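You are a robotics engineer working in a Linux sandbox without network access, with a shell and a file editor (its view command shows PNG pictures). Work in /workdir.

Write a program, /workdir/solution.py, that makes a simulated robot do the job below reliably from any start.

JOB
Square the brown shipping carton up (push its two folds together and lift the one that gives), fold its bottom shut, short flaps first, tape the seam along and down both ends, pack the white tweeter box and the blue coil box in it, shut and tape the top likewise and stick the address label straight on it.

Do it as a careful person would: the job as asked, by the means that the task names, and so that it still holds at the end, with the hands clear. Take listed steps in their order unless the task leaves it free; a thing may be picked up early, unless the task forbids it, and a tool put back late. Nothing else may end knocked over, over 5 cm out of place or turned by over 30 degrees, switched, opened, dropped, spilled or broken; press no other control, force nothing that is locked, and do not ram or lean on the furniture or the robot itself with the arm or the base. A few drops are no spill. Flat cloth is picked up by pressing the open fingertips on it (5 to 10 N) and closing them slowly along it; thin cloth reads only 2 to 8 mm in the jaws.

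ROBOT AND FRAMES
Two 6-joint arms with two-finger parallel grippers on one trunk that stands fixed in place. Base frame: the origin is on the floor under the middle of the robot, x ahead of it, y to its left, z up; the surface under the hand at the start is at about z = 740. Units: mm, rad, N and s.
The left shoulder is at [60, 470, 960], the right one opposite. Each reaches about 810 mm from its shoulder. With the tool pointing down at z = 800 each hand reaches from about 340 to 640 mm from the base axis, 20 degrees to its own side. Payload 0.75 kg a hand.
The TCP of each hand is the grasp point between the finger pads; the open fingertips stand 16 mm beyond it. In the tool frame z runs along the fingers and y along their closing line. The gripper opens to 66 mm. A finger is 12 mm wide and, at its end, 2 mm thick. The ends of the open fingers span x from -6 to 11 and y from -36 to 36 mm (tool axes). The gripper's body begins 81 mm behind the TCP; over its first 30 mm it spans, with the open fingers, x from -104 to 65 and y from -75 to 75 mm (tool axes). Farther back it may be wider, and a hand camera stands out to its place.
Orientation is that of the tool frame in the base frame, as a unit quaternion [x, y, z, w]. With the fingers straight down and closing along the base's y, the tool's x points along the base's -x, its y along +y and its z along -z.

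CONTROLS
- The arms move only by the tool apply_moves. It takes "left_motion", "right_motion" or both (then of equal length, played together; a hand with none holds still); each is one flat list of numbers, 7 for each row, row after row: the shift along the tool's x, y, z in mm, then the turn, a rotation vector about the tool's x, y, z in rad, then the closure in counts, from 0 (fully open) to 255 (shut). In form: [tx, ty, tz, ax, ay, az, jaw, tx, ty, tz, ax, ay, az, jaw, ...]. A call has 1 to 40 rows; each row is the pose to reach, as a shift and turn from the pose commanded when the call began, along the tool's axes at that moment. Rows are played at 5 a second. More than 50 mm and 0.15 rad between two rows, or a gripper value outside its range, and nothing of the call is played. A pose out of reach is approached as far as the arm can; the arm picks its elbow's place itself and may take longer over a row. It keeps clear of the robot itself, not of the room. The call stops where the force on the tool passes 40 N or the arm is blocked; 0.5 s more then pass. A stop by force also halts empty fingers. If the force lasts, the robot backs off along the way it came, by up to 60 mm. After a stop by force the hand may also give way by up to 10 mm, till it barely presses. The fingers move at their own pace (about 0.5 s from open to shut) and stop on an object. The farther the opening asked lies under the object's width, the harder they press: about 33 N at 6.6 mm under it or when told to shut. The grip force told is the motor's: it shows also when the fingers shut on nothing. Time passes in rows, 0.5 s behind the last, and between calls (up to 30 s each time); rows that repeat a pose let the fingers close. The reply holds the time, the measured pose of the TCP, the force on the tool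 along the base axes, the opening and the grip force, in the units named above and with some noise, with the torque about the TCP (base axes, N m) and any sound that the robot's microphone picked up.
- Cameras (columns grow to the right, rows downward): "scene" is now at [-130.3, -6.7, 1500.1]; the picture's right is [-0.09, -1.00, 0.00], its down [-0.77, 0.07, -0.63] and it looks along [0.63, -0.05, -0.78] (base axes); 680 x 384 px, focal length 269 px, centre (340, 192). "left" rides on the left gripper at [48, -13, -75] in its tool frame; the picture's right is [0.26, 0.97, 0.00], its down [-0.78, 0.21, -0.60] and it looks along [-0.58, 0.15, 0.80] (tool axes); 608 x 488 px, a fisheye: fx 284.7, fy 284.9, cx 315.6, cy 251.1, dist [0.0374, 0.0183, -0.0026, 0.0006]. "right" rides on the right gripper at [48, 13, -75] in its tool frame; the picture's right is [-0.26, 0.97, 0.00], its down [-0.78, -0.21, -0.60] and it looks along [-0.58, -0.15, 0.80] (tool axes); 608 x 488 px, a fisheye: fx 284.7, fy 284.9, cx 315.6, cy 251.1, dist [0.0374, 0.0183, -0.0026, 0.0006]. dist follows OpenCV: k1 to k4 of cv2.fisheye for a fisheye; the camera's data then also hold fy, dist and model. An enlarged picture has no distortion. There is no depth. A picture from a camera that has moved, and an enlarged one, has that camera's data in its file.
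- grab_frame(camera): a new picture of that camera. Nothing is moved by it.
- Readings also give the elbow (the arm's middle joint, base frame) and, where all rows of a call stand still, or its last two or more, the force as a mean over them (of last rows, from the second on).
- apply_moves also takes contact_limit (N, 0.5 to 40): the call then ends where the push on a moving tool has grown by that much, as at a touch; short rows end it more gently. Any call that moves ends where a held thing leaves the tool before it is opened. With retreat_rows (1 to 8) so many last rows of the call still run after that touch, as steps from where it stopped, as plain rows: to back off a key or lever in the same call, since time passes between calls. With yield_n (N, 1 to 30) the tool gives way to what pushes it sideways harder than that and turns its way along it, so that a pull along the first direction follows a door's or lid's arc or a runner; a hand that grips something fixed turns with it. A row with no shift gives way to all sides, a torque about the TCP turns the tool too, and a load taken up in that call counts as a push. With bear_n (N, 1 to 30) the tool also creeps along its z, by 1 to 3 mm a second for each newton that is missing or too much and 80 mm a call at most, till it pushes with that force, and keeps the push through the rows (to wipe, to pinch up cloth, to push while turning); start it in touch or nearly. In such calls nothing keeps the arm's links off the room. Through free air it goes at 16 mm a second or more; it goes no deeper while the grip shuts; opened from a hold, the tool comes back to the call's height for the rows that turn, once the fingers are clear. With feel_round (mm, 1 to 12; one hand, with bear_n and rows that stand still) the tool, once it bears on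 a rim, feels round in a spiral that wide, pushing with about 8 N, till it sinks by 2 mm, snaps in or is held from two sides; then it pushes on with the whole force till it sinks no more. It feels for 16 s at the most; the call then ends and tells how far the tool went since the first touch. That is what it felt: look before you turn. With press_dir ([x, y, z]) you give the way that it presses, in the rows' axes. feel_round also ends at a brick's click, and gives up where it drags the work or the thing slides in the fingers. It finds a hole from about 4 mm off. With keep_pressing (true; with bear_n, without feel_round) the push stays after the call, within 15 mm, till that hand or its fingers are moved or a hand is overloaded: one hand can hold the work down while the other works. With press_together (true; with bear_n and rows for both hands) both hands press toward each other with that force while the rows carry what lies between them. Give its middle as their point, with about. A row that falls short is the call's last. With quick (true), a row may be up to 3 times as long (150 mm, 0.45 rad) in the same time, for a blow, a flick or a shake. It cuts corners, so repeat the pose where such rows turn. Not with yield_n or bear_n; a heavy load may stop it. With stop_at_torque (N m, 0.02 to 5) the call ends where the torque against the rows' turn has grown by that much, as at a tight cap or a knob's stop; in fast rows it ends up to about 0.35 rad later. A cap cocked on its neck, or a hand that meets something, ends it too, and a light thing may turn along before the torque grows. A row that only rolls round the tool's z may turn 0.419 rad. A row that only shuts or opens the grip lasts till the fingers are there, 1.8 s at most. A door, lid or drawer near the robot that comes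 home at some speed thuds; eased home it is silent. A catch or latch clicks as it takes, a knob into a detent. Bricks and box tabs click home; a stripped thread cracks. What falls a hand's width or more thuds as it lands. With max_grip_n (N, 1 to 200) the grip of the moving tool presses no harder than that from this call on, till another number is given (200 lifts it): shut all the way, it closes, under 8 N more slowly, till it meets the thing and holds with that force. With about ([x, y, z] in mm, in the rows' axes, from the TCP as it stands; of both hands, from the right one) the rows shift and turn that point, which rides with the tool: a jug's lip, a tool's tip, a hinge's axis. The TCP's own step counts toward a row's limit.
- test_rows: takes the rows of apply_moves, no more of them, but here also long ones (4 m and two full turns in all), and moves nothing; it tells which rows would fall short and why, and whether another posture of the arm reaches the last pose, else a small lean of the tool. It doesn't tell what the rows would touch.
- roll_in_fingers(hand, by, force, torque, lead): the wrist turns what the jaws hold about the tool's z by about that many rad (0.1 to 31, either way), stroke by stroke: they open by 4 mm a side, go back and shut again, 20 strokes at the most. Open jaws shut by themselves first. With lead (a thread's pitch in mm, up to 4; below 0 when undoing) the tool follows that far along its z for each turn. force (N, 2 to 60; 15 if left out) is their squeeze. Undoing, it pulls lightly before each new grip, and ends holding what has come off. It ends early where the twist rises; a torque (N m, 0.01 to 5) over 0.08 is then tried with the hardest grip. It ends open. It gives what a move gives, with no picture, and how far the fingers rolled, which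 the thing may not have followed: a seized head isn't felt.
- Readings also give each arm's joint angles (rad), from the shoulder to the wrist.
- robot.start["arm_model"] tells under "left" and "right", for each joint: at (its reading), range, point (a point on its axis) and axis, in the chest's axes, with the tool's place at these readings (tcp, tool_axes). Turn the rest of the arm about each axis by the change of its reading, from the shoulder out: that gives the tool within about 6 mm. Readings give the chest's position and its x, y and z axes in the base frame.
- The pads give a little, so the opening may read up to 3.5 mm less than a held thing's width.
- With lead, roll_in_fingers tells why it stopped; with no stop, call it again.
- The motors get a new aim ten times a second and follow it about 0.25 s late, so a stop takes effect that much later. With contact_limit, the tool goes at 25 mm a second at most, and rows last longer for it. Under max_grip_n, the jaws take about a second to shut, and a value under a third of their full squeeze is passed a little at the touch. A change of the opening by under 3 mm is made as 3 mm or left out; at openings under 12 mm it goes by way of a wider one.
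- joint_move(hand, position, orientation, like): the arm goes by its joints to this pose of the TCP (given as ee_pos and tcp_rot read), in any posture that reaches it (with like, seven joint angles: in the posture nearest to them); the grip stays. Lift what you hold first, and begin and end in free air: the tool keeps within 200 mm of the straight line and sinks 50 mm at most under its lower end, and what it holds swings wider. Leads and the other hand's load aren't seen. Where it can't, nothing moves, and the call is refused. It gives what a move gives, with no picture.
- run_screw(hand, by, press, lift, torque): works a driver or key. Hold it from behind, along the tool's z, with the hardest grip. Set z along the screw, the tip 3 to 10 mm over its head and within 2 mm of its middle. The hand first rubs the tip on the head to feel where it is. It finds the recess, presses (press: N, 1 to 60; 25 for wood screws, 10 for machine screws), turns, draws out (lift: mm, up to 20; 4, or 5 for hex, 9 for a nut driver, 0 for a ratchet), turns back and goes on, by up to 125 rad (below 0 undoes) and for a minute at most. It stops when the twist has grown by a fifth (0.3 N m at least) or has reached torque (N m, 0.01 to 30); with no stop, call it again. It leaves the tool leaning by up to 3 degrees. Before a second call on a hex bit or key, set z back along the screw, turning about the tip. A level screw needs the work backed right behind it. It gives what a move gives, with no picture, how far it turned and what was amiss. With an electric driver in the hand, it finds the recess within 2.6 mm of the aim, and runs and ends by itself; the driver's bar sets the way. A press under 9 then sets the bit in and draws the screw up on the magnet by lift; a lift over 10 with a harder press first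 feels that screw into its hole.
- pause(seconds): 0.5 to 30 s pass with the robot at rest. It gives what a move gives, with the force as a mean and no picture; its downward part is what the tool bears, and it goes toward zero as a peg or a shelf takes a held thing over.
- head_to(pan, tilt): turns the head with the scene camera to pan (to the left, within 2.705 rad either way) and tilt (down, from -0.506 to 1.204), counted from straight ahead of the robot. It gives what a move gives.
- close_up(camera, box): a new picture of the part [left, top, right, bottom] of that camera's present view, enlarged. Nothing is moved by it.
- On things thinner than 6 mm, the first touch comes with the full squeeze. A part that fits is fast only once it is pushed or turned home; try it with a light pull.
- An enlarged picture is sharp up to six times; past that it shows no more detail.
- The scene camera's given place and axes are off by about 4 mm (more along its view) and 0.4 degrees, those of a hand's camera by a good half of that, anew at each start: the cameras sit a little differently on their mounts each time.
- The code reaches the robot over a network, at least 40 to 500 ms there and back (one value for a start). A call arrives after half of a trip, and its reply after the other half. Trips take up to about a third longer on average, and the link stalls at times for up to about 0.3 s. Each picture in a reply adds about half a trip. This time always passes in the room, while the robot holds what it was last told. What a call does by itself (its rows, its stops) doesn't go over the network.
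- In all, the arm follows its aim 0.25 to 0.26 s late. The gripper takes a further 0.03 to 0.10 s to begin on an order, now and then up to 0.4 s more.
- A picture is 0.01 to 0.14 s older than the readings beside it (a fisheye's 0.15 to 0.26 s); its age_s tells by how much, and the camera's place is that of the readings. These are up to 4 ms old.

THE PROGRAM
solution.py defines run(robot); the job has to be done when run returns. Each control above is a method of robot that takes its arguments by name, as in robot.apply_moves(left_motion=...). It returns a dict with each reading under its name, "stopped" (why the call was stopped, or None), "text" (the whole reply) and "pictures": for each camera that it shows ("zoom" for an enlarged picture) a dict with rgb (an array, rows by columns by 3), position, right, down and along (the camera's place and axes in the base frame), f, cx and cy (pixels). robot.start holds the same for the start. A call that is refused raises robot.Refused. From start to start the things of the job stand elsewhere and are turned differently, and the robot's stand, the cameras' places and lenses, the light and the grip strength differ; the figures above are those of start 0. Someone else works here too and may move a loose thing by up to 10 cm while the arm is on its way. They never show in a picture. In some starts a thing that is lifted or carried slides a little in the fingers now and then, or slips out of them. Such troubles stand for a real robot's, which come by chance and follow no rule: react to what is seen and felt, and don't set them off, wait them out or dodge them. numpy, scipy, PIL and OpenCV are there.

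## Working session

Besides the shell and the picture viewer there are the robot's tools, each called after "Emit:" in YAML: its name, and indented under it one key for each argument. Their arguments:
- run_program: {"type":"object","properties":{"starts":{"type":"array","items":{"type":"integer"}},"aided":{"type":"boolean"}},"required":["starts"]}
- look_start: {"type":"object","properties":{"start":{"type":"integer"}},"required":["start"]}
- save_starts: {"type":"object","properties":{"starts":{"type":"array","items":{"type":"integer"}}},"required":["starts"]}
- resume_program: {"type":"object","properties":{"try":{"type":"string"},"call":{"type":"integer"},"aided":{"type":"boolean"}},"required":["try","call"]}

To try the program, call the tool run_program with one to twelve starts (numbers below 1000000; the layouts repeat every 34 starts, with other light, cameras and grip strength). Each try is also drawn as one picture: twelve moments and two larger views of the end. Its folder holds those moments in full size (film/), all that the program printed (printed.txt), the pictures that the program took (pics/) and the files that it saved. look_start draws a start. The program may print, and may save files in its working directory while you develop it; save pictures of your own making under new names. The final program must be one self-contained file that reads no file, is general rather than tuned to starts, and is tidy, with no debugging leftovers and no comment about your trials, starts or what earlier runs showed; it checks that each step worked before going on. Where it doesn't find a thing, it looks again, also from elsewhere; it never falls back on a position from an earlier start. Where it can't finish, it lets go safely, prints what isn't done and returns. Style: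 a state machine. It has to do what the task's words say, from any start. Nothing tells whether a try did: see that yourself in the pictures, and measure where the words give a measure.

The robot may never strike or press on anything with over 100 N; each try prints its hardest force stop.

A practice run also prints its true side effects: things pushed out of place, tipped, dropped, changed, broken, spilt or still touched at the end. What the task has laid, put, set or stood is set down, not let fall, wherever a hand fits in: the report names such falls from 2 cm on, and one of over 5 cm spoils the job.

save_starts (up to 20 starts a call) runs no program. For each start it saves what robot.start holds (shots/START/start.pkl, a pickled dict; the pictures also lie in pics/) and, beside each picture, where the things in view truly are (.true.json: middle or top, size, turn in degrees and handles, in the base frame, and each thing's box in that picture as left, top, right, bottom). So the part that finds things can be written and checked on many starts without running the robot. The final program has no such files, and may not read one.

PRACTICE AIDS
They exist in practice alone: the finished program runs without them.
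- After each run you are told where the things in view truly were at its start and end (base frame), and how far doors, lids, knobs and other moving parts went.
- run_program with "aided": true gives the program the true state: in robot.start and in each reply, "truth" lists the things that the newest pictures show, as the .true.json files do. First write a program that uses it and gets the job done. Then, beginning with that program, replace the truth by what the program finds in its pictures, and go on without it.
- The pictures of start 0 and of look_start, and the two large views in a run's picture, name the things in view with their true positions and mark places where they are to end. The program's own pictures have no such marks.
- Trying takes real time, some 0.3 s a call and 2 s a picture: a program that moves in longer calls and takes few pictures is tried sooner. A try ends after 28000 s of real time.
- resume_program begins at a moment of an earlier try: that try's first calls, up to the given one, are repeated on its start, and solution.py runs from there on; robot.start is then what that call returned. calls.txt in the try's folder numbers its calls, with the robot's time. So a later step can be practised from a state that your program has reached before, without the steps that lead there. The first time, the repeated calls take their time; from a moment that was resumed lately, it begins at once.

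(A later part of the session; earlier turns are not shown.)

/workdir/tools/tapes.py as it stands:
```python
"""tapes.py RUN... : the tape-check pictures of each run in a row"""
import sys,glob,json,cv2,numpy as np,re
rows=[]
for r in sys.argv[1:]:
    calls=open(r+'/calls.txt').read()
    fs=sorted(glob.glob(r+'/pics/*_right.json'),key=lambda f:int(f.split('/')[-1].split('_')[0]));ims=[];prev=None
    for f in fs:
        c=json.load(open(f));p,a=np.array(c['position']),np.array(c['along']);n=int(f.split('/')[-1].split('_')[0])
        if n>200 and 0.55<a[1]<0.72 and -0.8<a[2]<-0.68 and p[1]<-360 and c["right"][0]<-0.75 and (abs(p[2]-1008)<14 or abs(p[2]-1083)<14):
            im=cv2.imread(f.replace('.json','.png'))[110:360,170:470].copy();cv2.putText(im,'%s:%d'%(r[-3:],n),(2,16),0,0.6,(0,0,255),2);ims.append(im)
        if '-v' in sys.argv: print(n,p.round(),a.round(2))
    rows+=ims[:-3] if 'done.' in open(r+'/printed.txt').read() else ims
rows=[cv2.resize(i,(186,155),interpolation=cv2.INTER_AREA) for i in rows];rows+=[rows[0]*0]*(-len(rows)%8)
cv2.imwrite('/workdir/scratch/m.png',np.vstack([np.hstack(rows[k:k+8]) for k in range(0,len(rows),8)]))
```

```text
truly, at the start (base frame, mm): brown shipping carton middle [402.0, -367.0, 742.0], turned -74.0 degrees; white tweeter box middle [310.0, 0.0, 769.0], turned -92.0 degrees; brown shipping carton inside top [359.0, -379.0, 818.0], turned -74.0 degrees; blue coil box middle [310.0, -90.0, 765.0], turned -88.0 degrees; address label middle [462.0, 3.0, 815.0], turned -88.0 degrees; orange parts tray middle [310.0, -45.0, 746.0], turned -90.0 degrees; label feeder middle [488.0, 4.0, 777.0], turned -88.0 degrees; brown shipping carton back bottom flap middle [357.0, -535.0, 751.0], turned to 0.0 degrees (shut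 90.0, open 0.0); brown shipping carton back wall middle [443.0, -511.0, 751.0], turned to 178.0 degrees (shut 90.0, open 0.0); brown shipping carton front bottom flap middle [317.0, -391.0, 742.0], turned to 0.0 degrees (shut 90.0, open 0.0); brown shipping carton left bottom flap middle [311.0, -356.0, 748.0], turned to 0.0 degrees (shut 90.0, open 0.0); brown shipping carton left wall middle [393.0, -333.0, 748.0], turned to 2.0 degrees (shut 90.0, open 0.0); brown shipping carton back top flap middle [528.0, -487.0, 751.0], turned to 0.0 degrees (shut 90.0, open 0.0); brown shipping carton left top flap middle [475.0, -310.0, 748.0], turned to 0.0 degrees (shut 90.0, open 0.0); red tape gun middle [411.0, -706.0, 769.0], turned 14.0 degrees; brown shipping carton front top flap middle [488.0, -343.0, 742.0], turned to 0.0 degrees (shut 90.0, open 0.0)
truly, at the end (base frame, mm): brown shipping carton middle [419.0, -256.0, 792.0], turned -91.0 degrees; address label middle [318.0, -256.0, 845.0], turned 178.0 degrees; red tape gun middle [409.0, -703.0, 769.0], turned 15.0 degrees; orange parts tray middle [318.0, -47.0, 746.0], turned -91.0 degrees; label feeder middle [488.0, 4.0, 777.0], turned -88.0 degrees; lid middle [-130.0, -780.0, 973.0], turned 90.0 degrees
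truly, parts that move: brown shipping carton back bottom flap turns from 90 (shut) to 0 (open) degrees: 0 at the start, -29.8 to 90.3 on the way, 90 at the end; brown shipping carton back wall turns from 90 (shut) to 0 (open) degrees: 178 at the start, 45 to 178 on the way, 90.1 at the end; brown shipping carton front bottom flap turns from 90 (shut) to 0 (open) degrees: 0 at the start, 0 to 90.3 on the way, 90 at the end; brown shipping carton left bottom flap turns from 90 (shut) to 0 (open) degrees: 0 at the start, 0 to 160 on the way, 89.7 at the end; brown shipping carton left wall turns from 90 (shut) to 0 (open) degrees: 2 at the start, 2 to 135 on the way, 89.9 at the end; brown shipping carton back top flap turns from 90 (shut) to 0 (open) degrees: 0 at the start, -30.1 to 90.3 on the way, 90.2 at the end; brown shipping carton left top flap turns from 90 (shut) to 0 (open) degrees: 0 at the start, 0 to 153.4 on the way, 89.9 at the end; brown shipping carton front top flap turns from 90 (shut) to 0 (open) degrees: 0 at the start, -1.6 to 90.4 on the way, 90.1 at the end
survey 0 | make_room 61 | lay_out 86 | push_open 127 | raise_fold 163 | overbend 165 | stand_up 184 | fold_short 212 | fold_long 225 | hold_flaps 242 | take_gun 288 | take_gun: the right hand has lost what it held
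find_gun 306 | hold_flaps 313 | take_gun 333 | tape 345 | check_tape 370 | check_tape: the tape does not cover the seam and the end
hold_flaps 377 | take_gun 391 | tape 403 | check_tape 428 | check_tape: the tape does not cover the seam and the end
hold_flaps 435 | take_gun 449 | tape 460 | check_tape 485 | hold_flaps 488 | take_gun 569 | tape 582 | check_tape 607 | check_tape: the tape does not cover the seam and the end
hold_flaps 614 | take_gun 632 | tape 645 | check_tape 670 | check_tape: the tape does not cover the seam and the end
hold_flaps 677 | take_gun 693 | tape 705 | check_tape 730 | check_tape: the tape does not cover the seam and the end
hold_flaps 737 | take_gun 751 | tape 762 | check_tape 787 | check_tape: the tape does not cover the seam and the end
hold_flaps 794 | take_gun 810 | tape 822 | check_tape 847 | lay_over 850 | stand_up2 875 | pack2 904 | pack2 941 | fold_short2 959 | fold_long2 1010 | hold_flaps2 1029 | take_gun2 1055 | tape2 1068 | check_tape2 1093 | hold_flaps2 1096 | take_gun2 1175 | tape2 1188 | check_tape2 1213 | take_label2 1216 | lay_label2 1228 | press_label2 1253 | tidy_up2 1282 | The job is done.
calls 1298

start 291: the program ran to its end; ended at 2119 s after 894 calls; force stops 0; side effects: none; picture: runs/142_start291/film.png
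truly, at the start (base frame, mm): white tweeter box middle [385.0, 25.0, 769.0], turned -92.0 degrees; brown shipping carton inside top [479.0, -331.0, 818.0], turned -102.0 degrees; blue coil box middle [385.0, -65.0, 765.0], turned -88.0 degrees; address label middle [549.0, -25.0, 815.0], turned -90.0 degrees; orange parts tray middle [385.0, -20.0, 746.0], turned -90.0 degrees; brown shipping carton back bottom flap middle [406.0, -469.0, 751.0], turned to 0.0 degrees (shut 90.0, open 0.0); label feeder middle [575.0, -25.0, 777.0], turned -90.0 degrees; brown shipping carton front bottom flap middle [436.0, -322.0, 742.0], turned to 0.0 degrees (shut 90.0, open 0.0); brown shipping carton back wall middle [493.0, -487.0, 751.0], turned to 178.0 degrees (shut 90.0, open 0.0); brown shipping carton left bottom flap middle [447.0, -288.0, 748.0], turned to 0.0 degrees (shut 90.0, open 0.0); brown shipping carton left wall middle [530.0, -305.0, 748.0], turned to 2.0 degrees (shut 90.0, open 0.0); brown shipping carton back top flap middle [580.0, -505.0, 751.0], turned to 0.0 degrees (shut 90.0, open 0.0); brown shipping carton front top flap middle [610.0, -358.0, 742.0], turned to 0.0 degrees (shut 90.0, open 0.0); brown shipping carton left top flap middle [613.0, -322.0, 748.0], turned to 0.0 degrees (shut 90.0, open 0.0); red tape gun middle [480.0, -705.0, 769.0], turned 5.0 degrees
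truly, at the end (base frame, mm): brown shipping carton middle [384.0, -226.0, 792.0], turned -89.0 degrees; address label middle [281.0, -226.0, 845.0], turned -178.0 degrees; red tape gun middle [479.0, -706.0, 769.0], turned 5.0 degrees; lid middle [-80.0, -780.0, 973.0], turned 90.0 degrees; orange parts tray middle [391.0, -17.0, 746.0], turned -89.0 degrees; spray can middle [-80.0, -780.0, 889.0], turned 90.0 degrees; brown shipping carton left wall middle [304.0, -116.0, 792.0], turned to 90.0 degrees (shut 90.0, open 0.0); brown shipping carton left top flap middle [305.0, -154.0, 839.0], turned to 90.0 degrees (shut 90.0, open 0.0)
truly, parts that move: brown shipping carton back bottom flap turns from 90 (shut) to 0 (open) degrees: 0 at the start, -30.5 to 90.3 on the way, 90 at the end; brown shipping carton front bottom flap turns from 90 (shut) to 0 (open) degrees: 0 at the start, 0 to 90.3 on the way, 90 at the end; brown shipping carton back wall turns from 90 (shut) to 0 (open) degrees: 178 at the start, 45 to 178 on the way, 90 at the end; brown shipping carton left bottom flap turns from 90 (shut) to 0 (open) degrees: 0 at the start, 0 to 161 on the way, 89.7 at the end; brown shipping carton left wall turns from 90 (shut) to 0 (open) degrees: 2 at the start, 2 to 135 on the way, 90 at the end; brown shipping carton back top flap turns from 90 (shut) to 0 (open) degrees: 0 at the start, -30.7 to 90.3 on the way, 90.3 at the end; brown shipping carton front top flap turns from 90 (shut) to 0 (open) degrees: 0 at the start, -2.7 to 90.4 on the way, 90 at the end; brown shipping carton left top flap turns from 90 (shut) to 0 (open) degrees: 0 at the start, -0.6 to 157.2 on the way, 90 at the end
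survey 0 | make_room 63 | lay_out 86 | push_open 126 | raise_fold 162 | overbend 164 | stand_up 186 | fold_short 210 | fold_long 226 | hold_flaps 246 | take_gun 268 | tape 281 | check_tape 306 | hold_flaps 309 | take_gun 373 | tape 386 | check_tape 411 | lay_over 414 | stand_up2 440 | pack2 467 | pack2 505 | fold_short2 521 | fold_long2 575 | hold_flaps2 591 | take_gun2 612 | tape2 625 | check_tape2 650 | hold_flaps2 653 | take_gun2 738 | tape2 751 | check_tape2 776 | take_label2 779 | lay_label2 819 | press_label2 847 | tidy_up2 878 | The job is done.
calls 894

start 292: the program ran to its end; ended at 2047 s after 904 calls; force stops 0; side effects: none; picture: runs/142_start292/film.png
truly, at the start (base frame, mm): brown shipping carton middle [411.0, -316.0, 742.0], turned -105.0 degrees; white tweeter box middle [319.0, -20.0, 769.0], turned 1.0 degrees; brown shipping carton inside top [368.0, -305.0, 818.0], turned -105.0 degrees; blue coil box middle [409.0, -15.0, 765.0], turned 5.0 degrees; address label middle [512.0, -11.0, 815.0], turned -90.0 degrees; brown shipping carton back wall middle [373.0, -461.0, 751.0], turned to 178.0 degrees (shut 90.0, open 0.0); brown shipping carton left wall middle [420.0, -282.0, 748.0], turned to 2.0 degrees (shut 90.0, open 0.0); brown shipping carton back bottom flap middle [287.0, -439.0, 751.0], turned to 0.0 degrees (shut 90.0, open 0.0); brown shipping carton front bottom flap middle [325.0, -294.0, 742.0], turned to 0.0 degrees (shut 90.0, open 0.0); brown shipping carton left bottom flap middle [338.0, -261.0, 748.0], turned to 0.0 degrees (shut 90.0, open 0.0); brown shipping carton back top flap middle [459.0, -484.0, 751.0], turned to 0.0 degrees (shut 90.0, open 0.0); brown shipping carton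 front top flap middle [497.0, -339.0, 742.0], turned to 0.0 degrees (shut 90.0, open 0.0); brown shipping carton left top flap middle [502.0, -304.0, 748.0], turned to 0.0 degrees (shut 90.0, open 0.0); orange parts tray middle [364.0, -18.0, 746.0], turned 3.0 degrees; label feeder middle [538.0, -11.0, 777.0], turned -90.0 degrees; red tape gun middle [420.0, -656.0, 769.0], turned -9.0 degrees
truly, at the end (base frame, mm): brown shipping carton middle [402.0, -199.0, 792.0], turned -91.0 degrees; address label middle [299.0, -196.0, 845.0], turned 179.0 degrees; red tape gun middle [418.0, -654.0, 769.0], turned -9.0 degrees; orange parts tray middle [364.0, -13.0, 746.0], turned 1.0 degrees; brown shipping carton left wall middle [326.0, -87.0, 792.0], turned to 89.3 degrees (shut 90.0, open 0.0); brown shipping carton left top flap middle [326.0, -125.0, 839.0], turned to 90.0 degrees (shut 90.0, open 0.0); lid middle [-130.0, -730.0, 973.0], turned 90.0 degrees
truly, parts that move: brown shipping carton back wall turns from 90 (shut) to 0 (open) degrees: 178 at the start, 45 to 178 on the way, 90.7 at the end; brown shipping carton left wall turns from 90 (shut) to 0 (open) degrees: 2 at the start, 2 to 135 on the way, 89.3 at the end; brown shipping carton back bottom flap turns from 90 (shut) to 0 (open) degrees: 0 at the start, -31.2 to 90.3 on the way, 90 at the end; brown shipping carton front bottom flap turns from 90 (shut) to 0 (open) degrees: 0 at the start, 0 to 90.3 on the way, 90 at the end; brown shipping carton left bottom flap turns from 90 (shut) to 0 (open) degrees: 0 at the start, 0 to 159.6 on the way, 89.7 at the end; brown shipping carton back top flap turns from 90 (shut) to 0 (open) degrees: 0 at the start, -31.3 to 90.3 on the way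, 90.3 at the end; brown shipping carton front top flap turns from 90 (shut) to 0 (open) degrees: 0 at the start, -3.5 to 90.4 on the way, 90 at the end; brown shipping carton left top flap turns from 90 (shut) to 0 (open) degrees: 0 at the start, 0 to 159.4 on the way, 90 at the end
survey 0 | make_room 61 | lay_out 86 | push_open 129 | raise_fold 167 | overbend 169 | stand_up 190 | fold_short 218 | fold_long 234 | hold_flaps 253 | take_gun 275 | tape 288 | check_tape 313 | hold_flaps 316 | take_gun 398 | tape 410 | check_tape 435 | lay_over 438 | stand_up2 463 | pack2 491 | pack2 534 | fold_short2 552 | fold_long2 586 | hold_flaps2 606 | take_gun2 631 | tape2 643 | check_tape2 668 | hold_flaps2 671 | take_gun2 749 | tape2 761 | check_tape2 786 | take_label2 789 | lay_label2 827 | press_label2 853 | tidy_up2 886 | The job is done.
calls 904

start 293: the program ran to its end; ended at 2024 s after 891 calls; force stops 0; side effects: none; picture: runs/142_start293/film.png
truly, at the start (base frame, mm): brown shipping carton middle [373.0, -295.0, 742.0], turned -66.0 degrees; white tweeter box middle [354.0, -48.0, 769.0], turned 98.0 degrees; brown shipping carton inside top [332.0, -313.0, 818.0], turned -66.0 degrees; blue coil box middle [339.0, 40.0, 765.0], turned 102.0 degrees; address label middle [510.0, 22.0, 815.0], turned -74.0 degrees; orange parts tray middle [347.0, -4.0, 746.0], turned 100.0 degrees; brown shipping carton left bottom flap middle [281.0, -297.0, 748.0], turned to 0.0 degrees (shut 90.0, open 0.0); brown shipping carton front bottom flap middle [291.0, -331.0, 742.0], turned to 0.0 degrees (shut 90.0, open 0.0); brown shipping carton left wall middle [359.0, -263.0, 748.0], turned to 2.0 degrees (shut 90.0, open 0.0); label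 feeder middle [535.0, 29.0, 777.0], turned -74.0 degrees; brown shipping carton back bottom flap middle [351.0, -468.0, 751.0], turned to 0.0 degrees (shut 90.0, open 0.0); brown shipping carton back wall middle [433.0, -433.0, 751.0], turned to 178.0 degrees (shut 90.0, open 0.0); brown shipping carton left top flap middle [437.0, -229.0, 748.0], turned to 0.0 degrees (shut 90.0, open 0.0); brown shipping carton front top flap middle [454.0, -260.0, 742.0], turned to 0.0 degrees (shut 90.0, open 0.0); brown shipping carton back top flap middle [514.0, -397.0, 751.0], turned to 0.0 degrees (shut 90.0, open 0.0); red tape gun middle [446.0, -665.0, 769.0], turned 15.0 degrees
truly, at the end (base frame, mm): brown shipping carton middle [416.0, -204.0, 792.0], turned -77.0 degrees; address label middle [318.0, -230.0, 845.0], turned -166.0 degrees; red tape gun middle [446.0, -665.0, 769.0], turned 15.0 degrees; orange parts tray middle [353.0, -4.0, 746.0], turned 102.0 degrees; brown shipping carton left wall middle [316.0, -113.0, 792.0], turned to 88.6 degrees (shut 90.0, open 0.0); lid middle [-130.0, -730.0, 973.0], turned 90.0 degrees; brown shipping carton left top flap middle [326.0, -150.0, 839.0], turned to 90.0 degrees (shut 90.0, open 0.0); label feeder middle [536.0, 29.0, 777.0], turned -74.0 degrees
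truly, parts that move: brown shipping carton left bottom flap turns from 90 (shut) to 0 (open) degrees: 0 at the start, 0 to 160.7 on the way, 89.7 at the end; brown shipping carton front bottom flap turns from 90 (shut) to 0 (open) degrees: 0 at the start, 0 to 90.3 on the way, 90 at the end; brown shipping carton left wall turns from 90 (shut) to 0 (open) degrees: 2 at the start, 2 to 135 on the way, 88.6 at the end; brown shipping carton back bottom flap turns from 90 (shut) to 0 (open) degrees: 0 at the start, -34.5 to 90.3 on the way, 90 at the end; brown shipping carton back wall turns from 90 (shut) to 0 (open) degrees: 178 at the start, 45 to 178 on the way, 91.4 at the end; brown shipping carton left top flap turns from 90 (shut) to 0 (open) degrees: 0 at the start, 0 to 158.5 on the way, 90 at the end; brown shipping carton front top flap turns from 90 (shut) to 0 (open) degrees: 0 at the start, -2.1 to 90.3 on the way, 90.2 at the end; brown shipping carton back top flap turns from 90 (shut) to 0 (open) degrees: 0 at the start, -31.7 to 90.3 on the way, 90.3 at the end
survey 0 | make_room 61 | lay_out 85 | push_open 101 | raise_fold 134 | overbend 136 | stand_up 159 | fold_short 184 | fold_long 219 | hold_flaps 238 | take_gun 259 | tape 272 | check_tape 297 | hold_flaps 300 | take_gun 378 | tape 391 | check_tape 416 | lay_over 419 | stand_up2 442 | pack2 471 | pack2 509 | fold_short2 527 | fold_long2 583 | hold_flaps2 601 | take_gun2 626 | tape2 638 | check_tape2 663 | hold_flaps2 666 | take_gun2 742 | tape2 755 | check_tape2 780 | take_label2 783 | lay_label2 821 | press_label2 846 | tidy_up2 876 | The job is done.
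calls 891

start 294: the program ran to its end; ended at 1837 s after 832 calls; force stops 0; side effects: none; picture: runs/142_start294/film.png
truly, at the start (base frame, mm): brown shipping carton middle [430.0, -237.0, 742.0], turned -70.0 degrees; white tweeter box middle [385.0, 66.0, 769.0], turned -178.0 degrees; brown shipping carton inside top [388.0, -252.0, 818.0], turned -70.0 degrees; blue coil box middle [296.0, 59.0, 765.0], turned -174.0 degrees; address label middle [510.0, 32.0, 815.0], turned -93.0 degrees; brown shipping carton back wall middle [480.0, -378.0, 751.0], turned to 178.0 degrees (shut 90.0, open 0.0); brown shipping carton back bottom flap middle [396.0, -408.0, 751.0], turned to 0.0 degrees (shut 90.0, open 0.0); brown shipping carton front bottom flap middle [346.0, -267.0, 742.0], turned to 0.0 degrees (shut 90.0, open 0.0); brown shipping carton left wall middle [418.0, -204.0, 748.0], turned to 2.0 degrees (shut 90.0, open 0.0); brown shipping carton back top flap middle [564.0, -348.0, 751.0], turned to 0.0 degrees (shut 90.0, open 0.0); brown shipping carton left bottom flap middle [338.0, -232.0, 748.0], turned to 0.0 degrees (shut 90.0, open 0.0); brown shipping carton front top flap middle [513.0, -207.0, 742.0], turned to 0.0 degrees (shut 90.0, open 0.0); brown shipping carton left top flap middle [498.0, -175.0, 748.0], turned to 0.0 degrees (shut 90.0, open 0.0); orange parts tray middle [340.0, 62.0, 746.0], turned -176.0 degrees; carton leaflet middle [783.0, -283.0, 873.0], turned -87.0 degrees; label feeder middle [536.0, 31.0, 777.0], turned -93.0 degrees
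truly, at the end (base frame, mm): brown shipping carton middle [424.0, -192.0, 792.0], turned -94.0 degrees; address label middle [325.0, -187.0, 845.0], turned 176.0 degrees; red tape gun middle [415.0, -660.0, 769.0], turned 2.0 degrees; orange parts tray middle [342.0, 63.0, 746.0], turned -176.0 degrees; brown shipping carton left wall middle [355.0, -75.0, 792.0], turned to 90.2 degrees (shut 90.0, open 0.0); brown shipping carton left top flap middle [352.0, -113.0, 839.0], turned to 90.0 degrees (shut 90.0, open 0.0); lid middle [-130.0, -730.0, 973.0], turned 90.0 degrees; label feeder middle [536.0, 31.0, 777.0], turned -93.0 degrees
truly, parts that move: brown shipping carton back wall turns from 90 (shut) to 0 (open) degrees: 178 at the start, 45 to 178 on the way, 89.8 at the end; brown shipping carton back bottom flap turns from 90 (shut) to 0 (open) degrees: 0 at the start, -26.1 to 90.3 on the way, 90 at the end; brown shipping carton front bottom flap turns from 90 (shut) to 0 (open) degrees: 0 at the start, 0 to 90.4 on the way, 90 at the end; brown shipping carton left wall turns from 90 (shut) to 0 (open) degrees: 2 at the start, 2 to 135 on the way, 90.2 at the end; brown shipping carton back top flap turns from 90 (shut) to 0 (open) degrees: 0 at the start, -31.3 to 90.3 on the way, 90.3 at the end; brown shipping carton left bottom flap turns from 90 (shut) to 0 (open) degrees: 0 at the start, 0 to 157 on the way, 89.7 at the end; brown shipping carton front top flap turns from 90 (shut) to 0 (open) degrees: 0 at the start, -1 to 90.3 on the way, 90.1 at the end; brown shipping carton left top flap turns from 90 (shut) to 0 (open) degrees: 0 at the start, 0 to 157.1 on the way, 90 at the end
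survey 0 | make_room 61 | lay_out 85 | push_open 101 | raise_fold 132 | overbend 134 | stand_up 156 | fold_short 183 | fold_long 199 | hold_flaps 216 | take_gun 243 | tape 256 | check_tape 281 | hold_flaps 284 | take_gun 368 | tape 381 | check_tape 406 | lay_over 409 | stand_up2 435 | pack2 464 | pack2 484 | fold_short2 502 | fold_long2 537 | hold_flaps2 558 | take_gun2 582 | tape2 595 | check_tape2 620 | hold_flaps2 623 | take_gun2 701 | tape2 714 | check_tape2 739 | take_label2 742 | lay_label2 757 | press_label2 781 | tidy_up2 811 | The job is done.
calls 832

start 295: the program ran to its end; ended at 2115 s after 844 calls; force stops 0; side effects: none; picture: runs/142_start295/film.png
truly, at the start (base frame, mm): brown shipping carton middle [374.0, -306.0, 742.0], turned -80.0 degrees; white tweeter box middle [300.0, -64.0, 769.0], turned 1.0 degrees; brown shipping carton inside top [330.0, -313.0, 818.0], turned -80.0 degrees; blue coil box middle [390.0, -60.0, 765.0], turned 5.0 degrees; address label middle [527.0, 36.0, 815.0], turned -88.0 degrees; orange parts tray middle [345.0, -62.0, 746.0], turned 3.0 degrees; brown shipping carton front bottom flap middle [286.0, -321.0, 742.0], turned to 0.0 degrees (shut 90.0, open 0.0); brown shipping carton back bottom flap middle [311.0, -469.0, 751.0], turned to 0.0 degrees (shut 90.0, open 0.0); brown shipping carton left bottom flap middle [284.0, -285.0, 748.0], turned to 0.0 degrees (shut 90.0, open 0.0); brown shipping carton back wall middle [399.0, -454.0, 751.0], turned to 178.0 degrees (shut 90.0, open 0.0); brown shipping carton left wall middle [368.0, -271.0, 748.0], turned to 2.0 degrees (shut 90.0, open 0.0); brown shipping carton front top flap middle [462.0, -291.0, 742.0],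 turned to 0.0 degrees (shut 90.0, open 0.0); brown shipping carton left top flap middle [452.0, -257.0, 748.0], turned to 0.0 degrees (shut 90.0, open 0.0); brown shipping carton back top flap middle [487.0, -439.0, 751.0], turned to 0.0 degrees (shut 90.0, open 0.0); label feeder middle [553.0, 37.0, 777.0], turned -88.0 degrees; red tape gun middle [483.0, -671.0, 769.0], turned 10.0 degrees
truly, at the end (base frame, mm): brown shipping carton middle [435.0, -242.0, 792.0], turned -89.0 degrees; address label middle [334.0, -243.0, 845.0], turned 179.0 degrees; red tape gun middle [487.0, -671.0, 769.0], turned 10.0 degrees; orange parts tray middle [347.0, -59.0, 746.0], turned 1.0 degrees; lid middle [-130.0, -730.0, 973.0], turned 90.0 degrees
truly, parts that move: brown shipping carton front bottom flap turns from 90 (shut) to 0 (open) degrees: 0 at the start, 0 to 90.4 on the way, 90 at the end; brown shipping carton back bottom flap turns from 90 (shut) to 0 (open) degrees: 0 at the start, -24.4 to 90.3 on the way, 90 at the end; brown shipping carton left bottom flap turns from 90 (shut) to 0 (open) degrees: 0 at the start, 0 to 160.9 on the way, 89.7 at the end; brown shipping carton back wall turns from 90 (shut) to 0 (open) degrees: 178 at the start, 45 to 178 on the way, 90.1 at the end; brown shipping carton left wall turns from 90 (shut) to 0 (open) degrees: 2 at the start, 2 to 135 on the way, 89.9 at the end; brown shipping carton front top flap turns from 90 (shut) to 0 (open) degrees: 0 at the start, -1.8 to 90.4 on the way, 90.1 at the end; brown shipping carton left top flap turns from 90 (shut) to 0 (open) degrees: 0 at the start, 0 to 159.2 on the way, 90 at the end; brown shipping carton back top flap turns from 90 (shut) to 0 (open) degrees: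 0 at the start, -32.3 to 90.4 on the way, 90.3 at the end
survey 0 | make_room 61 | lay_out 83 | push_open 100 | raise_fold 134 | overbend 136 | stand_up 158 | fold_short 185 | fold_long 199 | hold_flaps 216 | take_gun 241 | tape 254 | check_tape 279 | hold_flaps 282 | take_gun 363 | tape 376 | check_tape 401 | lay_over 404 | stand_up2 429 | pack2 458 | pack2 478 | fold_short2 496 | fold_long2 531 | hold_flaps2 549 | take_gun2 572 | tape2 585 | check_tape2 610 | hold_flaps2 613 | take_gun2 716 | tape2 729 | check_tape2 754 | take_label2 757 | lay_label2 769 | press_label2 795 | tidy_up2 827 | The job is done.
calls 844

start 296: the program ran to its end; ended at 2140 s after 1011 calls; force stops 0; side effects: none; picture: runs/142_start296/film.png
truly, at the start (base frame, mm): white tweeter box middle [420.0, 30.0, 769.0], turned -105.0 degrees; brown shipping carton inside top [485.0, -270.0, 818.0], turned -104.0 degrees; blue coil box middle [399.0, -57.0, 765.0], turned -101.0 degrees; address label middle [568.0, 2.0, 815.0], turned -77.0 degrees; brown shipping carton front bottom flap middle [442.0, -260.0, 742.0], turned to 0.0 degrees (shut 90.0, open 0.0); brown shipping carton left bottom flap middle [454.0, -226.0, 748.0], turned to 0.0 degrees (shut 90.0, open 0.0); brown shipping carton back bottom flap middle [407.0, -405.0, 751.0], turned to 0.0 degrees (shut 90.0, open 0.0); brown shipping carton left wall middle [537.0, -246.0, 748.0], turned to 2.0 degrees (shut 90.0, open 0.0); brown shipping carton back wall middle [494.0, -426.0, 751.0], turned to 178.0 degrees (shut 90.0, open 0.0); orange parts tray middle [409.0, -13.0, 746.0], turned -103.0 degrees; brown shipping carton left top flap middle [620.0, -266.0, 748.0], turned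 to 0.0 degrees (shut 90.0, open 0.0); brown shipping carton front top flap middle [615.0, -301.0, 742.0], turned to 0.0 degrees (shut 90.0, open 0.0); brown shipping carton back top flap middle [580.0, -447.0, 751.0], turned to 0.0 degrees (shut 90.0, open 0.0); label feeder middle [593.0, 8.0, 777.0], turned -77.0 degrees
truly, at the end (base frame, mm): brown shipping carton middle [444.0, -221.0, 792.0], turned -82.0 degrees; address label middle [340.0, -239.0, 845.0], turned -172.0 degrees; lid middle [-30.0, -730.0, 973.0], turned 90.0 degrees; spray can middle [-30.0, -730.0, 889.0], turned 90.0 degrees; red tape gun middle [544.0, -702.0, 769.0], turned -12.0 degrees; orange parts tray middle [412.0, -9.0, 746.0], turned -103.0 degrees; glue bottle middle [-30.0, -930.0, 887.0], turned -180.0 degrees; brown shipping carton left wall middle [352.0, -122.0, 792.0], turned to 89.0 degrees (shut 90.0, open 0.0)
truly, parts that move: brown shipping carton front bottom flap turns from 90 (shut) to 0 (open) degrees: 0 at the start, 0 to 90.4 on the way, 90 at the end; brown shipping carton left bottom flap turns from 90 (shut) to 0 (open) degrees: 0 at the start, 0 to 159.5 on the way, 89.7 at the end; brown shipping carton back bottom flap turns from 90 (shut) to 0 (open) degrees: 0 at the start, -28.7 to 90.4 on the way, 90 at the end; brown shipping carton left wall turns from 90 (shut) to 0 (open) degrees: 2 at the start, 2 to 135 on the way, 89 at the end; brown shipping carton back wall turns from 90 (shut) to 0 (open) degrees: 178 at the start, 45 to 178 on the way, 91 at the end; brown shipping carton left top flap turns from 90 (shut) to 0 (open) degrees: 0 at the start, -1.6 to 154.6 on the way, 90 at the end; brown shipping carton front top flap turns from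 90 (shut) to 0 (open) degrees: 0 at the start, -2.7 to 90.3 on the way, 90.1 at the end; brown shipping carton back top flap turns from 90 (shut) to 0 (open) degrees: 0 at the start, -31.9 to 90.3 on the way, 90.3 at the end
survey 0 | make_room 61 | lay_out 86 | push_open 127 | push_open: the fold does not give
find_carton 166 | take_fold 173 | lay_out 173 | push_open 174 | raise_fold 209 | overbend 211 | stand_up 227 | fold_short 256 | fold_long 272 | hold_flaps 292 | take_gun 342 | tape 354 | check_tape 379 | hold_flaps 382 | take_gun 488 | tape 501 | check_tape 526 | lay_over 529 | stand_up2 557 | pack2 587 | pack2 623 | fold_short2 639 | fold_long2 697 | hold_flaps2 718 | take_gun2 743 | tape2 756 | check_tape2 781 | hold_flaps2 784 | take_gun2 864 | tape2 877 | check_tape2 902 | take_label2 905 | lay_label2 942 | press_label2 968 | tidy_up2 996 | The job is done.
calls 1011

start 297: the program ran to its end; ended at 1705 s after 747 calls; force stops 0; side effects: none; picture: runs/142_start297/film.png
truly, at the start (base frame, mm): brown shipping carton middle [420.0, -355.0, 742.0], turned -90.0 degrees; white tweeter box middle [311.0, -151.0, 769.0], turned 88.0 degrees; brown shipping carton inside top [375.0, -355.0, 818.0], turned -90.0 degrees; blue coil box middle [311.0, -61.0, 765.0], turned 92.0 degrees; address label middle [499.0, -25.0, 815.0], turned -90.0 degrees; orange parts tray middle [311.0, -106.0, 746.0], turned 90.0 degrees; label feeder middle [525.0, -25.0, 777.0], turned -90.0 degrees; brown shipping carton front bottom flap middle [331.0, -355.0, 742.0], turned to 0.0 degrees (shut 90.0, open 0.0); brown shipping carton back bottom flap middle [331.0, -505.0, 751.0], turned to 0.0 degrees (shut 90.0, open 0.0); brown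 shipping carton left bottom flap middle [335.0, -320.0, 748.0], turned to 0.0 degrees (shut 90.0, open 0.0); brown shipping carton back wall middle [420.0, -505.0, 751.0], turned to 178.0 degrees (shut 90.0, open 0.0); brown shipping carton left wall middle [420.0, -320.0, 748.0], turned to 2.0 degrees (shut 90.0, open 0.0); brown shipping carton left top flap middle [505.0, -320.0, 748.0], turned to 0.0 degrees (shut 90.0, open 0.0); brown shipping carton front top flap middle [509.0, -355.0, 742.0], turned to 0.0 degrees (shut 90.0, open 0.0); brown shipping carton back top flap middle [509.0, -505.0, 751.0], turned to 0.0 degrees (shut 90.0, open 0.0); red tape gun middle [430.0, -705.0, 769.0], turned 5.0 degrees
truly, at the end (base frame, mm): brown shipping carton middle [311.0, -346.0, 866.0], turned -70.0 degrees; white tweeter box middle [318.0, -149.0, 769.0], turned 89.0 degrees; brown shipping carton inside top [383.0, -320.0, 911.0], turned -70.0 degrees; blue coil box middle [317.0, -60.0, 765.0], turned 93.0 degrees; address label middle [499.0, -25.0, 815.0], turned -90.0 degrees; red tape gun middle [409.0, -534.0, 786.0], turned 50.0 degrees; brown shipping carton right wall middle [421.0, -424.0, 866.0], turned to 91.2 degrees (shut 90.0, open 0.0); brown shipping carton right bottom flap middle [407.0, -388.0, 913.0], turned to 90.0 degrees (shut 90.0, open 0.0); brown shipping carton front bottom flap middle [347.0, -333.0, 917.0], turned to 90.3 degrees (shut 90.0, open 0.0); lid middle [-130.0, -780.0, 973.0], turned 90.0 degrees; brown shipping carton right top flap middle [420.0, -423.0, 782.0], turned to 1.8 degrees (shut 90.0, open 0.0)
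truly, parts that move: brown shipping carton front bottom flap turns from 90 (shut) to 0 (open) degrees: 0 at the start, 0 to 90.3 on the way, 90.3 at the end; brown shipping carton back bottom flap turns from 90 (shut) to 0 (open) degrees: 0 at the start, -30.1 to 90.3 on the way, 90.2 at the end; brown shipping carton left bottom flap turns from 90 (shut) to 0 (open) degrees: 0 at the start, 0 to 160.4 on the way, 90 at the end; brown shipping carton back wall turns from 90 (shut) to 0 (open) degrees: 178 at the start, 45 to 178 on the way, 88.8 at the end; brown shipping carton left wall turns from 90 (shut) to 0 (open) degrees: 2 at the start, 2 to 135 on the way, 91.2 at the end; brown shipping carton left top flap turns from 90 (shut) to 0 (open) degrees: 0 at the start, 0 to 3.2 on the way, 3.2 at the end; brown shipping carton front top flap turns from 90 (shut) to 0 (open) degrees: 0 at the start, -0.8 to 2.8 on the way, 1.3 at the end; brown shipping carton back top flap turns from 90 (shut) to 0 (open) degrees: 0 at the start, -0.1 to 2.1 on the way, 0.9 at the end
survey 0 | make_room 61 | lay_out 84 | push_open 124 | raise_fold 160 | overbend 162 | stand_up 180 | fold_short 206 | fold_long 222 | hold_flaps 238 | take_gun 287 | tape 300 | tape: stopped in row 4 (right hand): the held thing left the tool; the commanded pose is now the measured one
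find_gun 320 | topple_gun 339 | find_gun 374 | topple_gun 392 | find_gun 424 | topple_gun 442 | find_gun 474 | topple_gun 492 | find_gun 524 | topple_gun 542 | find_gun 572 | topple_gun 590 | find_gun 625 | topple_gun 643 | find_gun 675 | topple_gun 693 | tidy_up 728 | Not done: shut the bottom, pack the boxes, shut the top, stick the label on straight.
calls 747

start 298: the program ran to its end; ended at 2030 s after 864 calls; force stops 0; side effects: none; picture: runs/142_start298/film.png
truly, at the start (base frame, mm): white tweeter box middle [338.0, -11.0, 769.0], turned -75.0 degrees; brown shipping carton inside top [352.0, -343.0, 818.0], turned -110.0 degrees; blue coil box middle [364.0, -97.0, 765.0], turned -71.0 degrees; address label middle [519.0, 7.0, 815.0], turned -86.0 degrees; orange parts tray middle [351.0, -54.0, 746.0], turned -73.0 degrees; brown shipping carton left bottom flap middle [326.0, -296.0, 748.0], turned to 0.0 degrees (shut 90.0, open 0.0); brown shipping carton front bottom flap middle [310.0, -327.0, 742.0], turned to 0.0 degrees (shut 90.0, open 0.0); brown shipping carton left wall middle [406.0, -326.0, 748.0], turned to 2.0 degrees (shut 90.0, open 0.0); brown shipping carton back bottom flap middle [258.0, -468.0, 751.0], turned to 0.0 degrees (shut 90.0, open 0.0); brown shipping carton back wall middle [341.0, -499.0, 751.0], turned to 178.0 degrees (shut 90.0, open 0.0); brown shipping carton left top flap middle [485.0, -355.0, 748.0], turned to 0.0 degrees (shut 90.0, open 0.0); brown shipping carton front top flap middle [477.0, -389.0, 742.0], turned to 0.0 degrees (shut 90.0, open 0.0); label feeder middle [545.0, 9.0, 777.0], turned -86.0 degrees; brown shipping carton back top flap middle [424.0,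 -530.0, 751.0], turned to 0.0 degrees (shut 90.0, open 0.0); carton leaflet middle [740.0, -283.0, 873.0], turned -88.0 degrees; red tape gun middle [482.0, -689.0, 769.0], turned -1.0 degrees
truly, at the end (base frame, mm): brown shipping carton middle [438.0, -276.0, 792.0], turned -92.0 degrees; address label middle [338.0, -280.0, 845.0], turned 178.0 degrees; red tape gun middle [481.0, -687.0, 769.0], turned -1.0 degrees; orange parts tray middle [355.0, -52.0, 746.0], turned -73.0 degrees; lid middle [-130.0, -730.0, 973.0], turned 90.0 degrees; brown shipping carton right wall middle [358.0, -388.0, 792.0], turned to 88.1 degrees (shut 90.0, open 0.0)
truly, parts that move: brown shipping carton left bottom flap turns from 90 (shut) to 0 (open) degrees: 0 at the start, 0 to 159.9 on the way, 89.7 at the end; brown shipping carton front bottom flap turns from 90 (shut) to 0 (open) degrees: 0 at the start, 0 to 90.3 on the way, 90 at the end; brown shipping carton left wall turns from 90 (shut) to 0 (open) degrees: 2 at the start, 2 to 135 on the way, 88.1 at the end; brown shipping carton back bottom flap turns from 90 (shut) to 0 (open) degrees: 0 at the start, -31.7 to 90.3 on the way, 90 at the end; brown shipping carton back wall turns from 90 (shut) to 0 (open) degrees: 178 at the start, 45 to 178 on the way, 91.9 at the end; brown shipping carton left top flap turns from 90 (shut) to 0 (open) degrees: 0 at the start, 0 to 158.2 on the way, 90 at the end; brown shipping carton front top flap turns from 90 (shut) to 0 (open) degrees: 0 at the start, -1.7 to 90.3 on the way, 90.1 at the end; brown shipping carton back top flap turns from 90 (shut) to 0 (open) degrees: 0 at the start, -31.9 to 90.3 on the way, 90.3 at the end
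survey 0 | make_room 61 | lay_out 85 | push_open 126 | raise_fold 156 | overbend 158 | stand_up 178 | fold_short 205 | fold_long 221 | hold_flaps 238 | take_gun 263 | tape 276 | check_tape 302 | hold_flaps 305 | take_gun 385 | tape 398 | check_tape 423 | lay_over 426 | stand_up2 449 | pack2 478 | pack2 514 | fold_short2 532 | fold_long2 586 | hold_flaps2 606 | take_gun2 628 | tape2 641 | check_tape2 666 | hold_flaps2 669 | take_gun2 742 | tape2 755 | check_tape2 780 | take_label2 783 | lay_label2 795 | press_label2 821 | tidy_up2 850 | The job is done.
calls 864
```

```bash
cd /workdir; python3 tools/tapes.py runs/142_start290; awk '/STATE take_gun 288/,/STATE lay_over/' runs/142_start290/log.txt | grep -E "gun [0-9]|STATE (tape|take_gun)|!" | cut -c1-130 | head -60
```

```text
STATE take_gun 288 t=751
  ! 300 stopped in row 6 (right hand): the held thing left the tool; the commanded pose is now the measured one
STATE find_gun 306 t=793
STATE take_gun 333 t=836
STATE tape 345 t=868
  gun 347 0.52/40 in -6,-29,255 at 490,-585,880 lean 10 side 10 err 4,1,-1
  gun 351 0.89/62 in -17,-45,264 at 354,-157,950 lean 20 side 2 err 1,3,1
  gun 354 0.90/65 in -21,-45,263 at 348,-146,950 lean 22 side 1 err 2,3,0
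  gun 357 0.87/52 in -17,-28,256 at 339,-162,930 lean 26 side -0 err 4,2,-1
  gun 361 0.66/59 in -13,-62,250 at 336,-326,904 lean 78 side -0 err 4,2,1
  gun 364 0.69/60 in -14,-62,250 at 341,-304,906 lean 80 side 0 err 4,2,1
STATE take_gun 391 t=995
STATE tape 403 t=1026
  gun 405 0.57/47 in -10,-30,255 at 491,-578,881 lean 11 side 11 err 4,-0,-1
  gun 409 0.91/63 in -25,-44,261 at 357,-158,954 lean 20 side 2 err 2,3,2
  gun 412 0.90/62 in -24,-44,264 at 342,-146,946 lean 22 side -0 err 2,3,1
  gun 415 0.92/60 in -20,-28,256 at 340,-164,931 lean 25 side 0 err 4,3,0
  gun 419 0.63/56 in -16,-58,251 at 334,-328,907 lean 78 side -0 err 3,2,1
  gun 422 0.68/58 in -18,-58,248 at 342,-308,906 lean 79 side 0 err 4,1,0
STATE take_gun 449 t=1153
STATE tape 460 t=1182
  gun 462 0.55/47 in -6,-29,256 at 488,-578,879 lean 10 side 9 err 3,1,-1
  gun 466 0.90/60 in -18,-43,265 at 357,-151,951 lean 20 side 2 err 1,3,1
  gun 469 0.95/70 in -19,-43,265 at 347,-140,950 lean 22 side 0 err 3,3,1
  gun 472 0.94/63 in -16,-23,259 at 342,-154,930 lean 25 side -0 err 5,3,-0
  gun 476 0.66/59 in -11,-61,253 at 332,-319,903 lean 78 side -0 err 4,2,1
  gun 479 0.67/59 in -13,-61,248 at 341,-304,907 lean 79 side 0 err 4,2,1
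STATE take_gun 569 t=1463
STATE tape 582 t=1496
  gun 584 0.53/44 in -2,-25,255 at 482,-575,880 lean 8 side 8 err 3,0,-1
  gun 588 0.87/69 in -4,-38,263 at 341,-159,951 lean 20 side 0 err 1,3,2
  gun 591 0.91/67 in -8,-40,266 at 342,-151,946 lean 21 side 0 err 3,3,1
  gun 594 0.93/51 in -4,-26,257 at 332,-169,931 lean 26 side -1 err 4,2,0
  gun 598 0.65/57 in -7,-54,250 at 331,-332,908 lean 79 side 0 err 3,3,2
  gun 601 0.62/53 in -7,-56,249 at 329,-308,905 lean 79 side 0 err 4,2,1
STATE take_gun 632 t=1628
STATE tape 645 t=1660
  gun 647 0.52/43 in -10,-26,256 at 491,-574,880 lean 10 side 10 err 4,-0,-1
  gun 651 0.89/65 in -16,-37,263 at 346,-159,954 lean 20 side 2 err 2,3,1
  gun 654 0.88/65 in -15,-36,265 at 339,-149,948 lean 22 side -1 err 3,3,1
  gun 657 0.93/57 in -17,-20,258 at 341,-167,930 lean 25 side 1 err 4,2,-0
  gun 661 0.62/55 in -19,-54,248 at 332,-335,904 lean 78 side 0 err 4,2,0
  gun 664 0.67/56 in -24,-52,248 at 336,-309,909 lean 80 side 0 err 4,1,1
STATE take_gun 693 t=1789
STATE tape 705 t=1820
  gun 707 0.70/63 in -4,-30,251 at 485,-580,883 lean 9 side 9 err 3,2,-1
  gun 711 0.91/60 in -5,-44,265 at 343,-156,946 lean 22 side 0 err 2,3,2
  gun 714 0.89/63 in -6,-43,266 at 343,-149,949 lean 22 side 0 err 2,3,2
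  gun 717 0.81/48 in -1,-24,260 at 336,-162,930 lean 26 side -1 err 5,2,-1
  gun 721 0.63/57 in -6,-58,253 at 341,-329,906 lean 78 side -0 err 3,3,2
  gun 724 0.64/56 in -10,-54,249 at 340,-311,911 lean 80 side 0 err 3,2,1
STATE take_gun 751 t=1946
STATE tape 762 t=1976
  gun 764 0.53/41 in -3,-26,252 at 483,-577,882 lean 9 side 8 err 3,1,-1
  gun 768 0.85/58 in -8,-39,263 at 348,-159,949 lean 20 side 0 err 2,4,1
  gun 771 0.82/58 in -5,-36,265 at 340,-147,949 lean 22 side -0 err 3,3,2
  gun 774 0.89/51 in -0,-20,257 at 338,-168,930 lean 26 side -0 err 4,2,-0
  gun 778 0.61/53 in -6,-56,251 at 342,-332,901 lean 78 side 0 err 4,3,2
  gun 781 0.63/57 in -13,-52,248 at 345,-312,911 lean 80 side 0 err 4,2,1
STATE take_gun 810 t=2106
```

View /workdir/scratch/m.png

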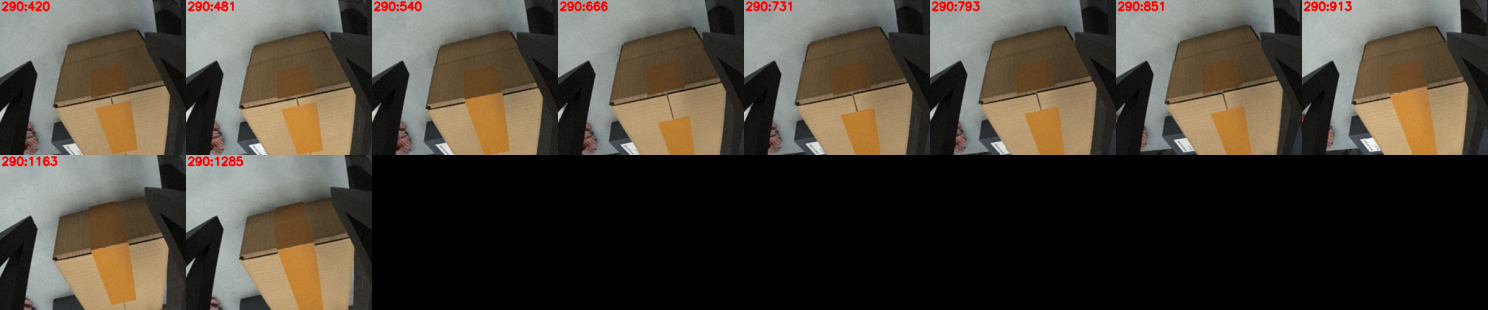

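```bash
cd /workdir; grep -n "def roller_plan" -A22 src/f_plans.py; grep -n "def hold_pose" -A8 src/f_plans.py; awk '/STATE take_gun 569/,/STATE check_tape 607/' runs/142_start290/log.txt | cut -c1-150; awk '/STATE hold_flaps 488/,/STATE take_gun 569/' runs/142_start290/log.txt | tail -8 | cut -c1-150
```

```text
173:def roller_plan(carton, on_flaps, held, stations, easings=(0,)):
174-    """The right hand takes the gun's roller through the stations; the lean is eased where the wrist has no room for it."""
175-    frame, top = Frame(carton), wall_middle(on_flaps) - TABLE + LONG_HINGE + 1.5
176-
177-    def pose(along, up, lean):
178-        x = -Z * cos(lean) - frame.u * sin(lean)
179-        return put(frame(along, 0, top + up), np.stack([x, np.cross(frame.v, x), frame.v], 1) @ held.axes.T, 0, held.place)
180-
181-    return {RIGHT: [best((pose(along, up, lean - less) for less in easings), functools.partial(room, RIGHT), 2.5)[1]
182-                    for along, up, lean in stations]}
183-
184-
185-def pack_plan(name, values, carton, floor, tilt, side):
186-    """The right hand takes a box across its width, and sets it down in the middle of the carton."""
187-    frame, grip = Frame(carton), BOXES[name][2] - 20
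188-    take, leave = tool(values[2] + side, tilt), tool(frame.yaw + 90, tilt)
189-    over = wall_middle(False) + LONG_HINGE + FLAP + grip + 32
190-    away = at(values, TABLE) - frame.middle
191-    beside = frame.middle + unit(away) * min(norm(away), 220)
192-    return {RIGHT: [*(put(at(values, TRAY_FLOOR + grip + up), take, gap) for up, gap in ((75, OPEN), (0, OPEN), (60, 0))),
193-                    put(at(beside, over), take, 0),
194-                    *(put(at(frame(0, 20), z), leave, 0) for z in (over, floor + grip + 20, floor + grip - 3))]}
195-
98:def hold_pose(carton, on_flaps, up, along=-78.0, across=0.0, gap=60):
99-    """The left hand over the long flaps."""
100-    frame = Frame(carton)
101-    return put(frame(along, across, wall_middle(on_flaps) - TABLE + LONG_HINGE + up), tool(frame.yaw, 40, 180), gap)
102-
103-
104-def long_flap_plan(carton, on_flaps):
105-    """The left hand folds the near long flap and the right hand the far one, opposite each other."""
106-    frame, hinge = Frame(carton), wall_middle(on_flaps) - TABLE + LONG_HINGE
STATE take_gun 569 t=1463
  see 570 tape g 325,-745,14 0.76/42 
  m 571 r 318,-747,841 lag -7,-2,-1 g66 F-2,0,4
  see 573 tape g 326,-748,16 0.72/85 
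  see 574 carton 337,-170,-93,90,90,90,88,90 1.00/128 bb=90 bw=90 fb=90 lb=90 lw=90 rb=90 rw=90 C 413,-177,866 y86 t90 I 336,-172,911
  m 575 r 322,-749,768 lag -4,-1,1 g66 F0,-2,6
  m 576 r 323,-750,767 lag -3,-2,0 g66 F1,-2,5
  m 577 r 328,-749,768 lag 2,-0,1 g66 F-8,7,5
  m 578 r 327,-748,767 lag 1,-0,0 g66 F-6,5,4
  m 579 r 327,-749,752 lag 1,-1,0 g66 F-0,-2,6
  m 580 r 327,-748,751 lag 1,-0,-1 g22 F3,-2,5
  m 582 r 434,-559,1112 lag -1,3,-2 g22 F3,-2,-11
STATE tape 582 t=1496
  gun 584 0.53/44 in -2,-25,255 at 482,-575,880 lean 8 side 8 err 3,0,-1
  m 586 r 326,-209,1182 lag 3,10,-12 g22 F-10,-8,-15
  gun 588 0.87/69 in -4,-38,263 at 341,-159,951 lean 20 side 0 err 1,3,2
  m 589 r 328,-206,1176 lag 5,12,-14 g22 F13,10,8
  gun 591 0.91/67 in -8,-40,266 at 342,-151,946 lean 21 side 0 err 3,3,1
  m 592 r 319,-239,1158 lag -1,9,-2 g22 F11,8,7
  gun 594 0.93/51 in -4,-26,257 at 332,-169,931 lean 26 side -1 err 4,2,0
  m 596 r 307,-559,987 lag 1,-2,-2 g23 F-5,9,-2
  gun 598 0.65/57 in -7,-54,250 at 331,-332,908 lean 79 side 0 err 3,3,2
  m 599 r 304,-534,983 lag -0,-0,1 g23 F7,-11,-10
  gun 601 0.62/53 in -7,-56,249 at 329,-308,905 lean 79 side 0 err 4,2,1
  m 602 r 305,-512,1145 lag -1,1,2 g23 F1,-1,-11
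  m 604 r 327,-745,754 lag -1,-1,2 g22 F-11,7,8
  m 605 r 329,-746,751 lag 1,-2,-1 g66 F-4,3,5
  m 606 r 328,-745,848 lag 1,-1,6 g66 F-1,1,-9
  m 607 l 343,-89,990 lag 2,2,2 g60 F-1,3,-9
STATE check_tape 607 t=1570
  m 554 l 342,-90,990 lag 0,-0,-3 g60 F-11,15,-4
  see 556 carton 337,-168,-94,90,90,90,91,90 0.92/173 bb=90 bw=90 fb=90 lb=90 lw=90 rb=90 rw=90 C 412,-175,866 y86 t90 I 335,-170,911
  m 557 l 341,-91,990 lag -0,-0,-3 g60 F-9,10,-4
  m 558 l 341,-90,991 lag -1,0,-2 g60 F-10,11,-5
  m 559 l 342,-92,997 lag 1,-2,4 g60 F2,-2,3
  m 560 l 343,-89,935 lag 1,2,2 g60 F2,-4,6
  adv 569 27.0 l 344,-90,920 lag 3,0,14 F6,-5,14
STATE take_gun 569 t=1463
```

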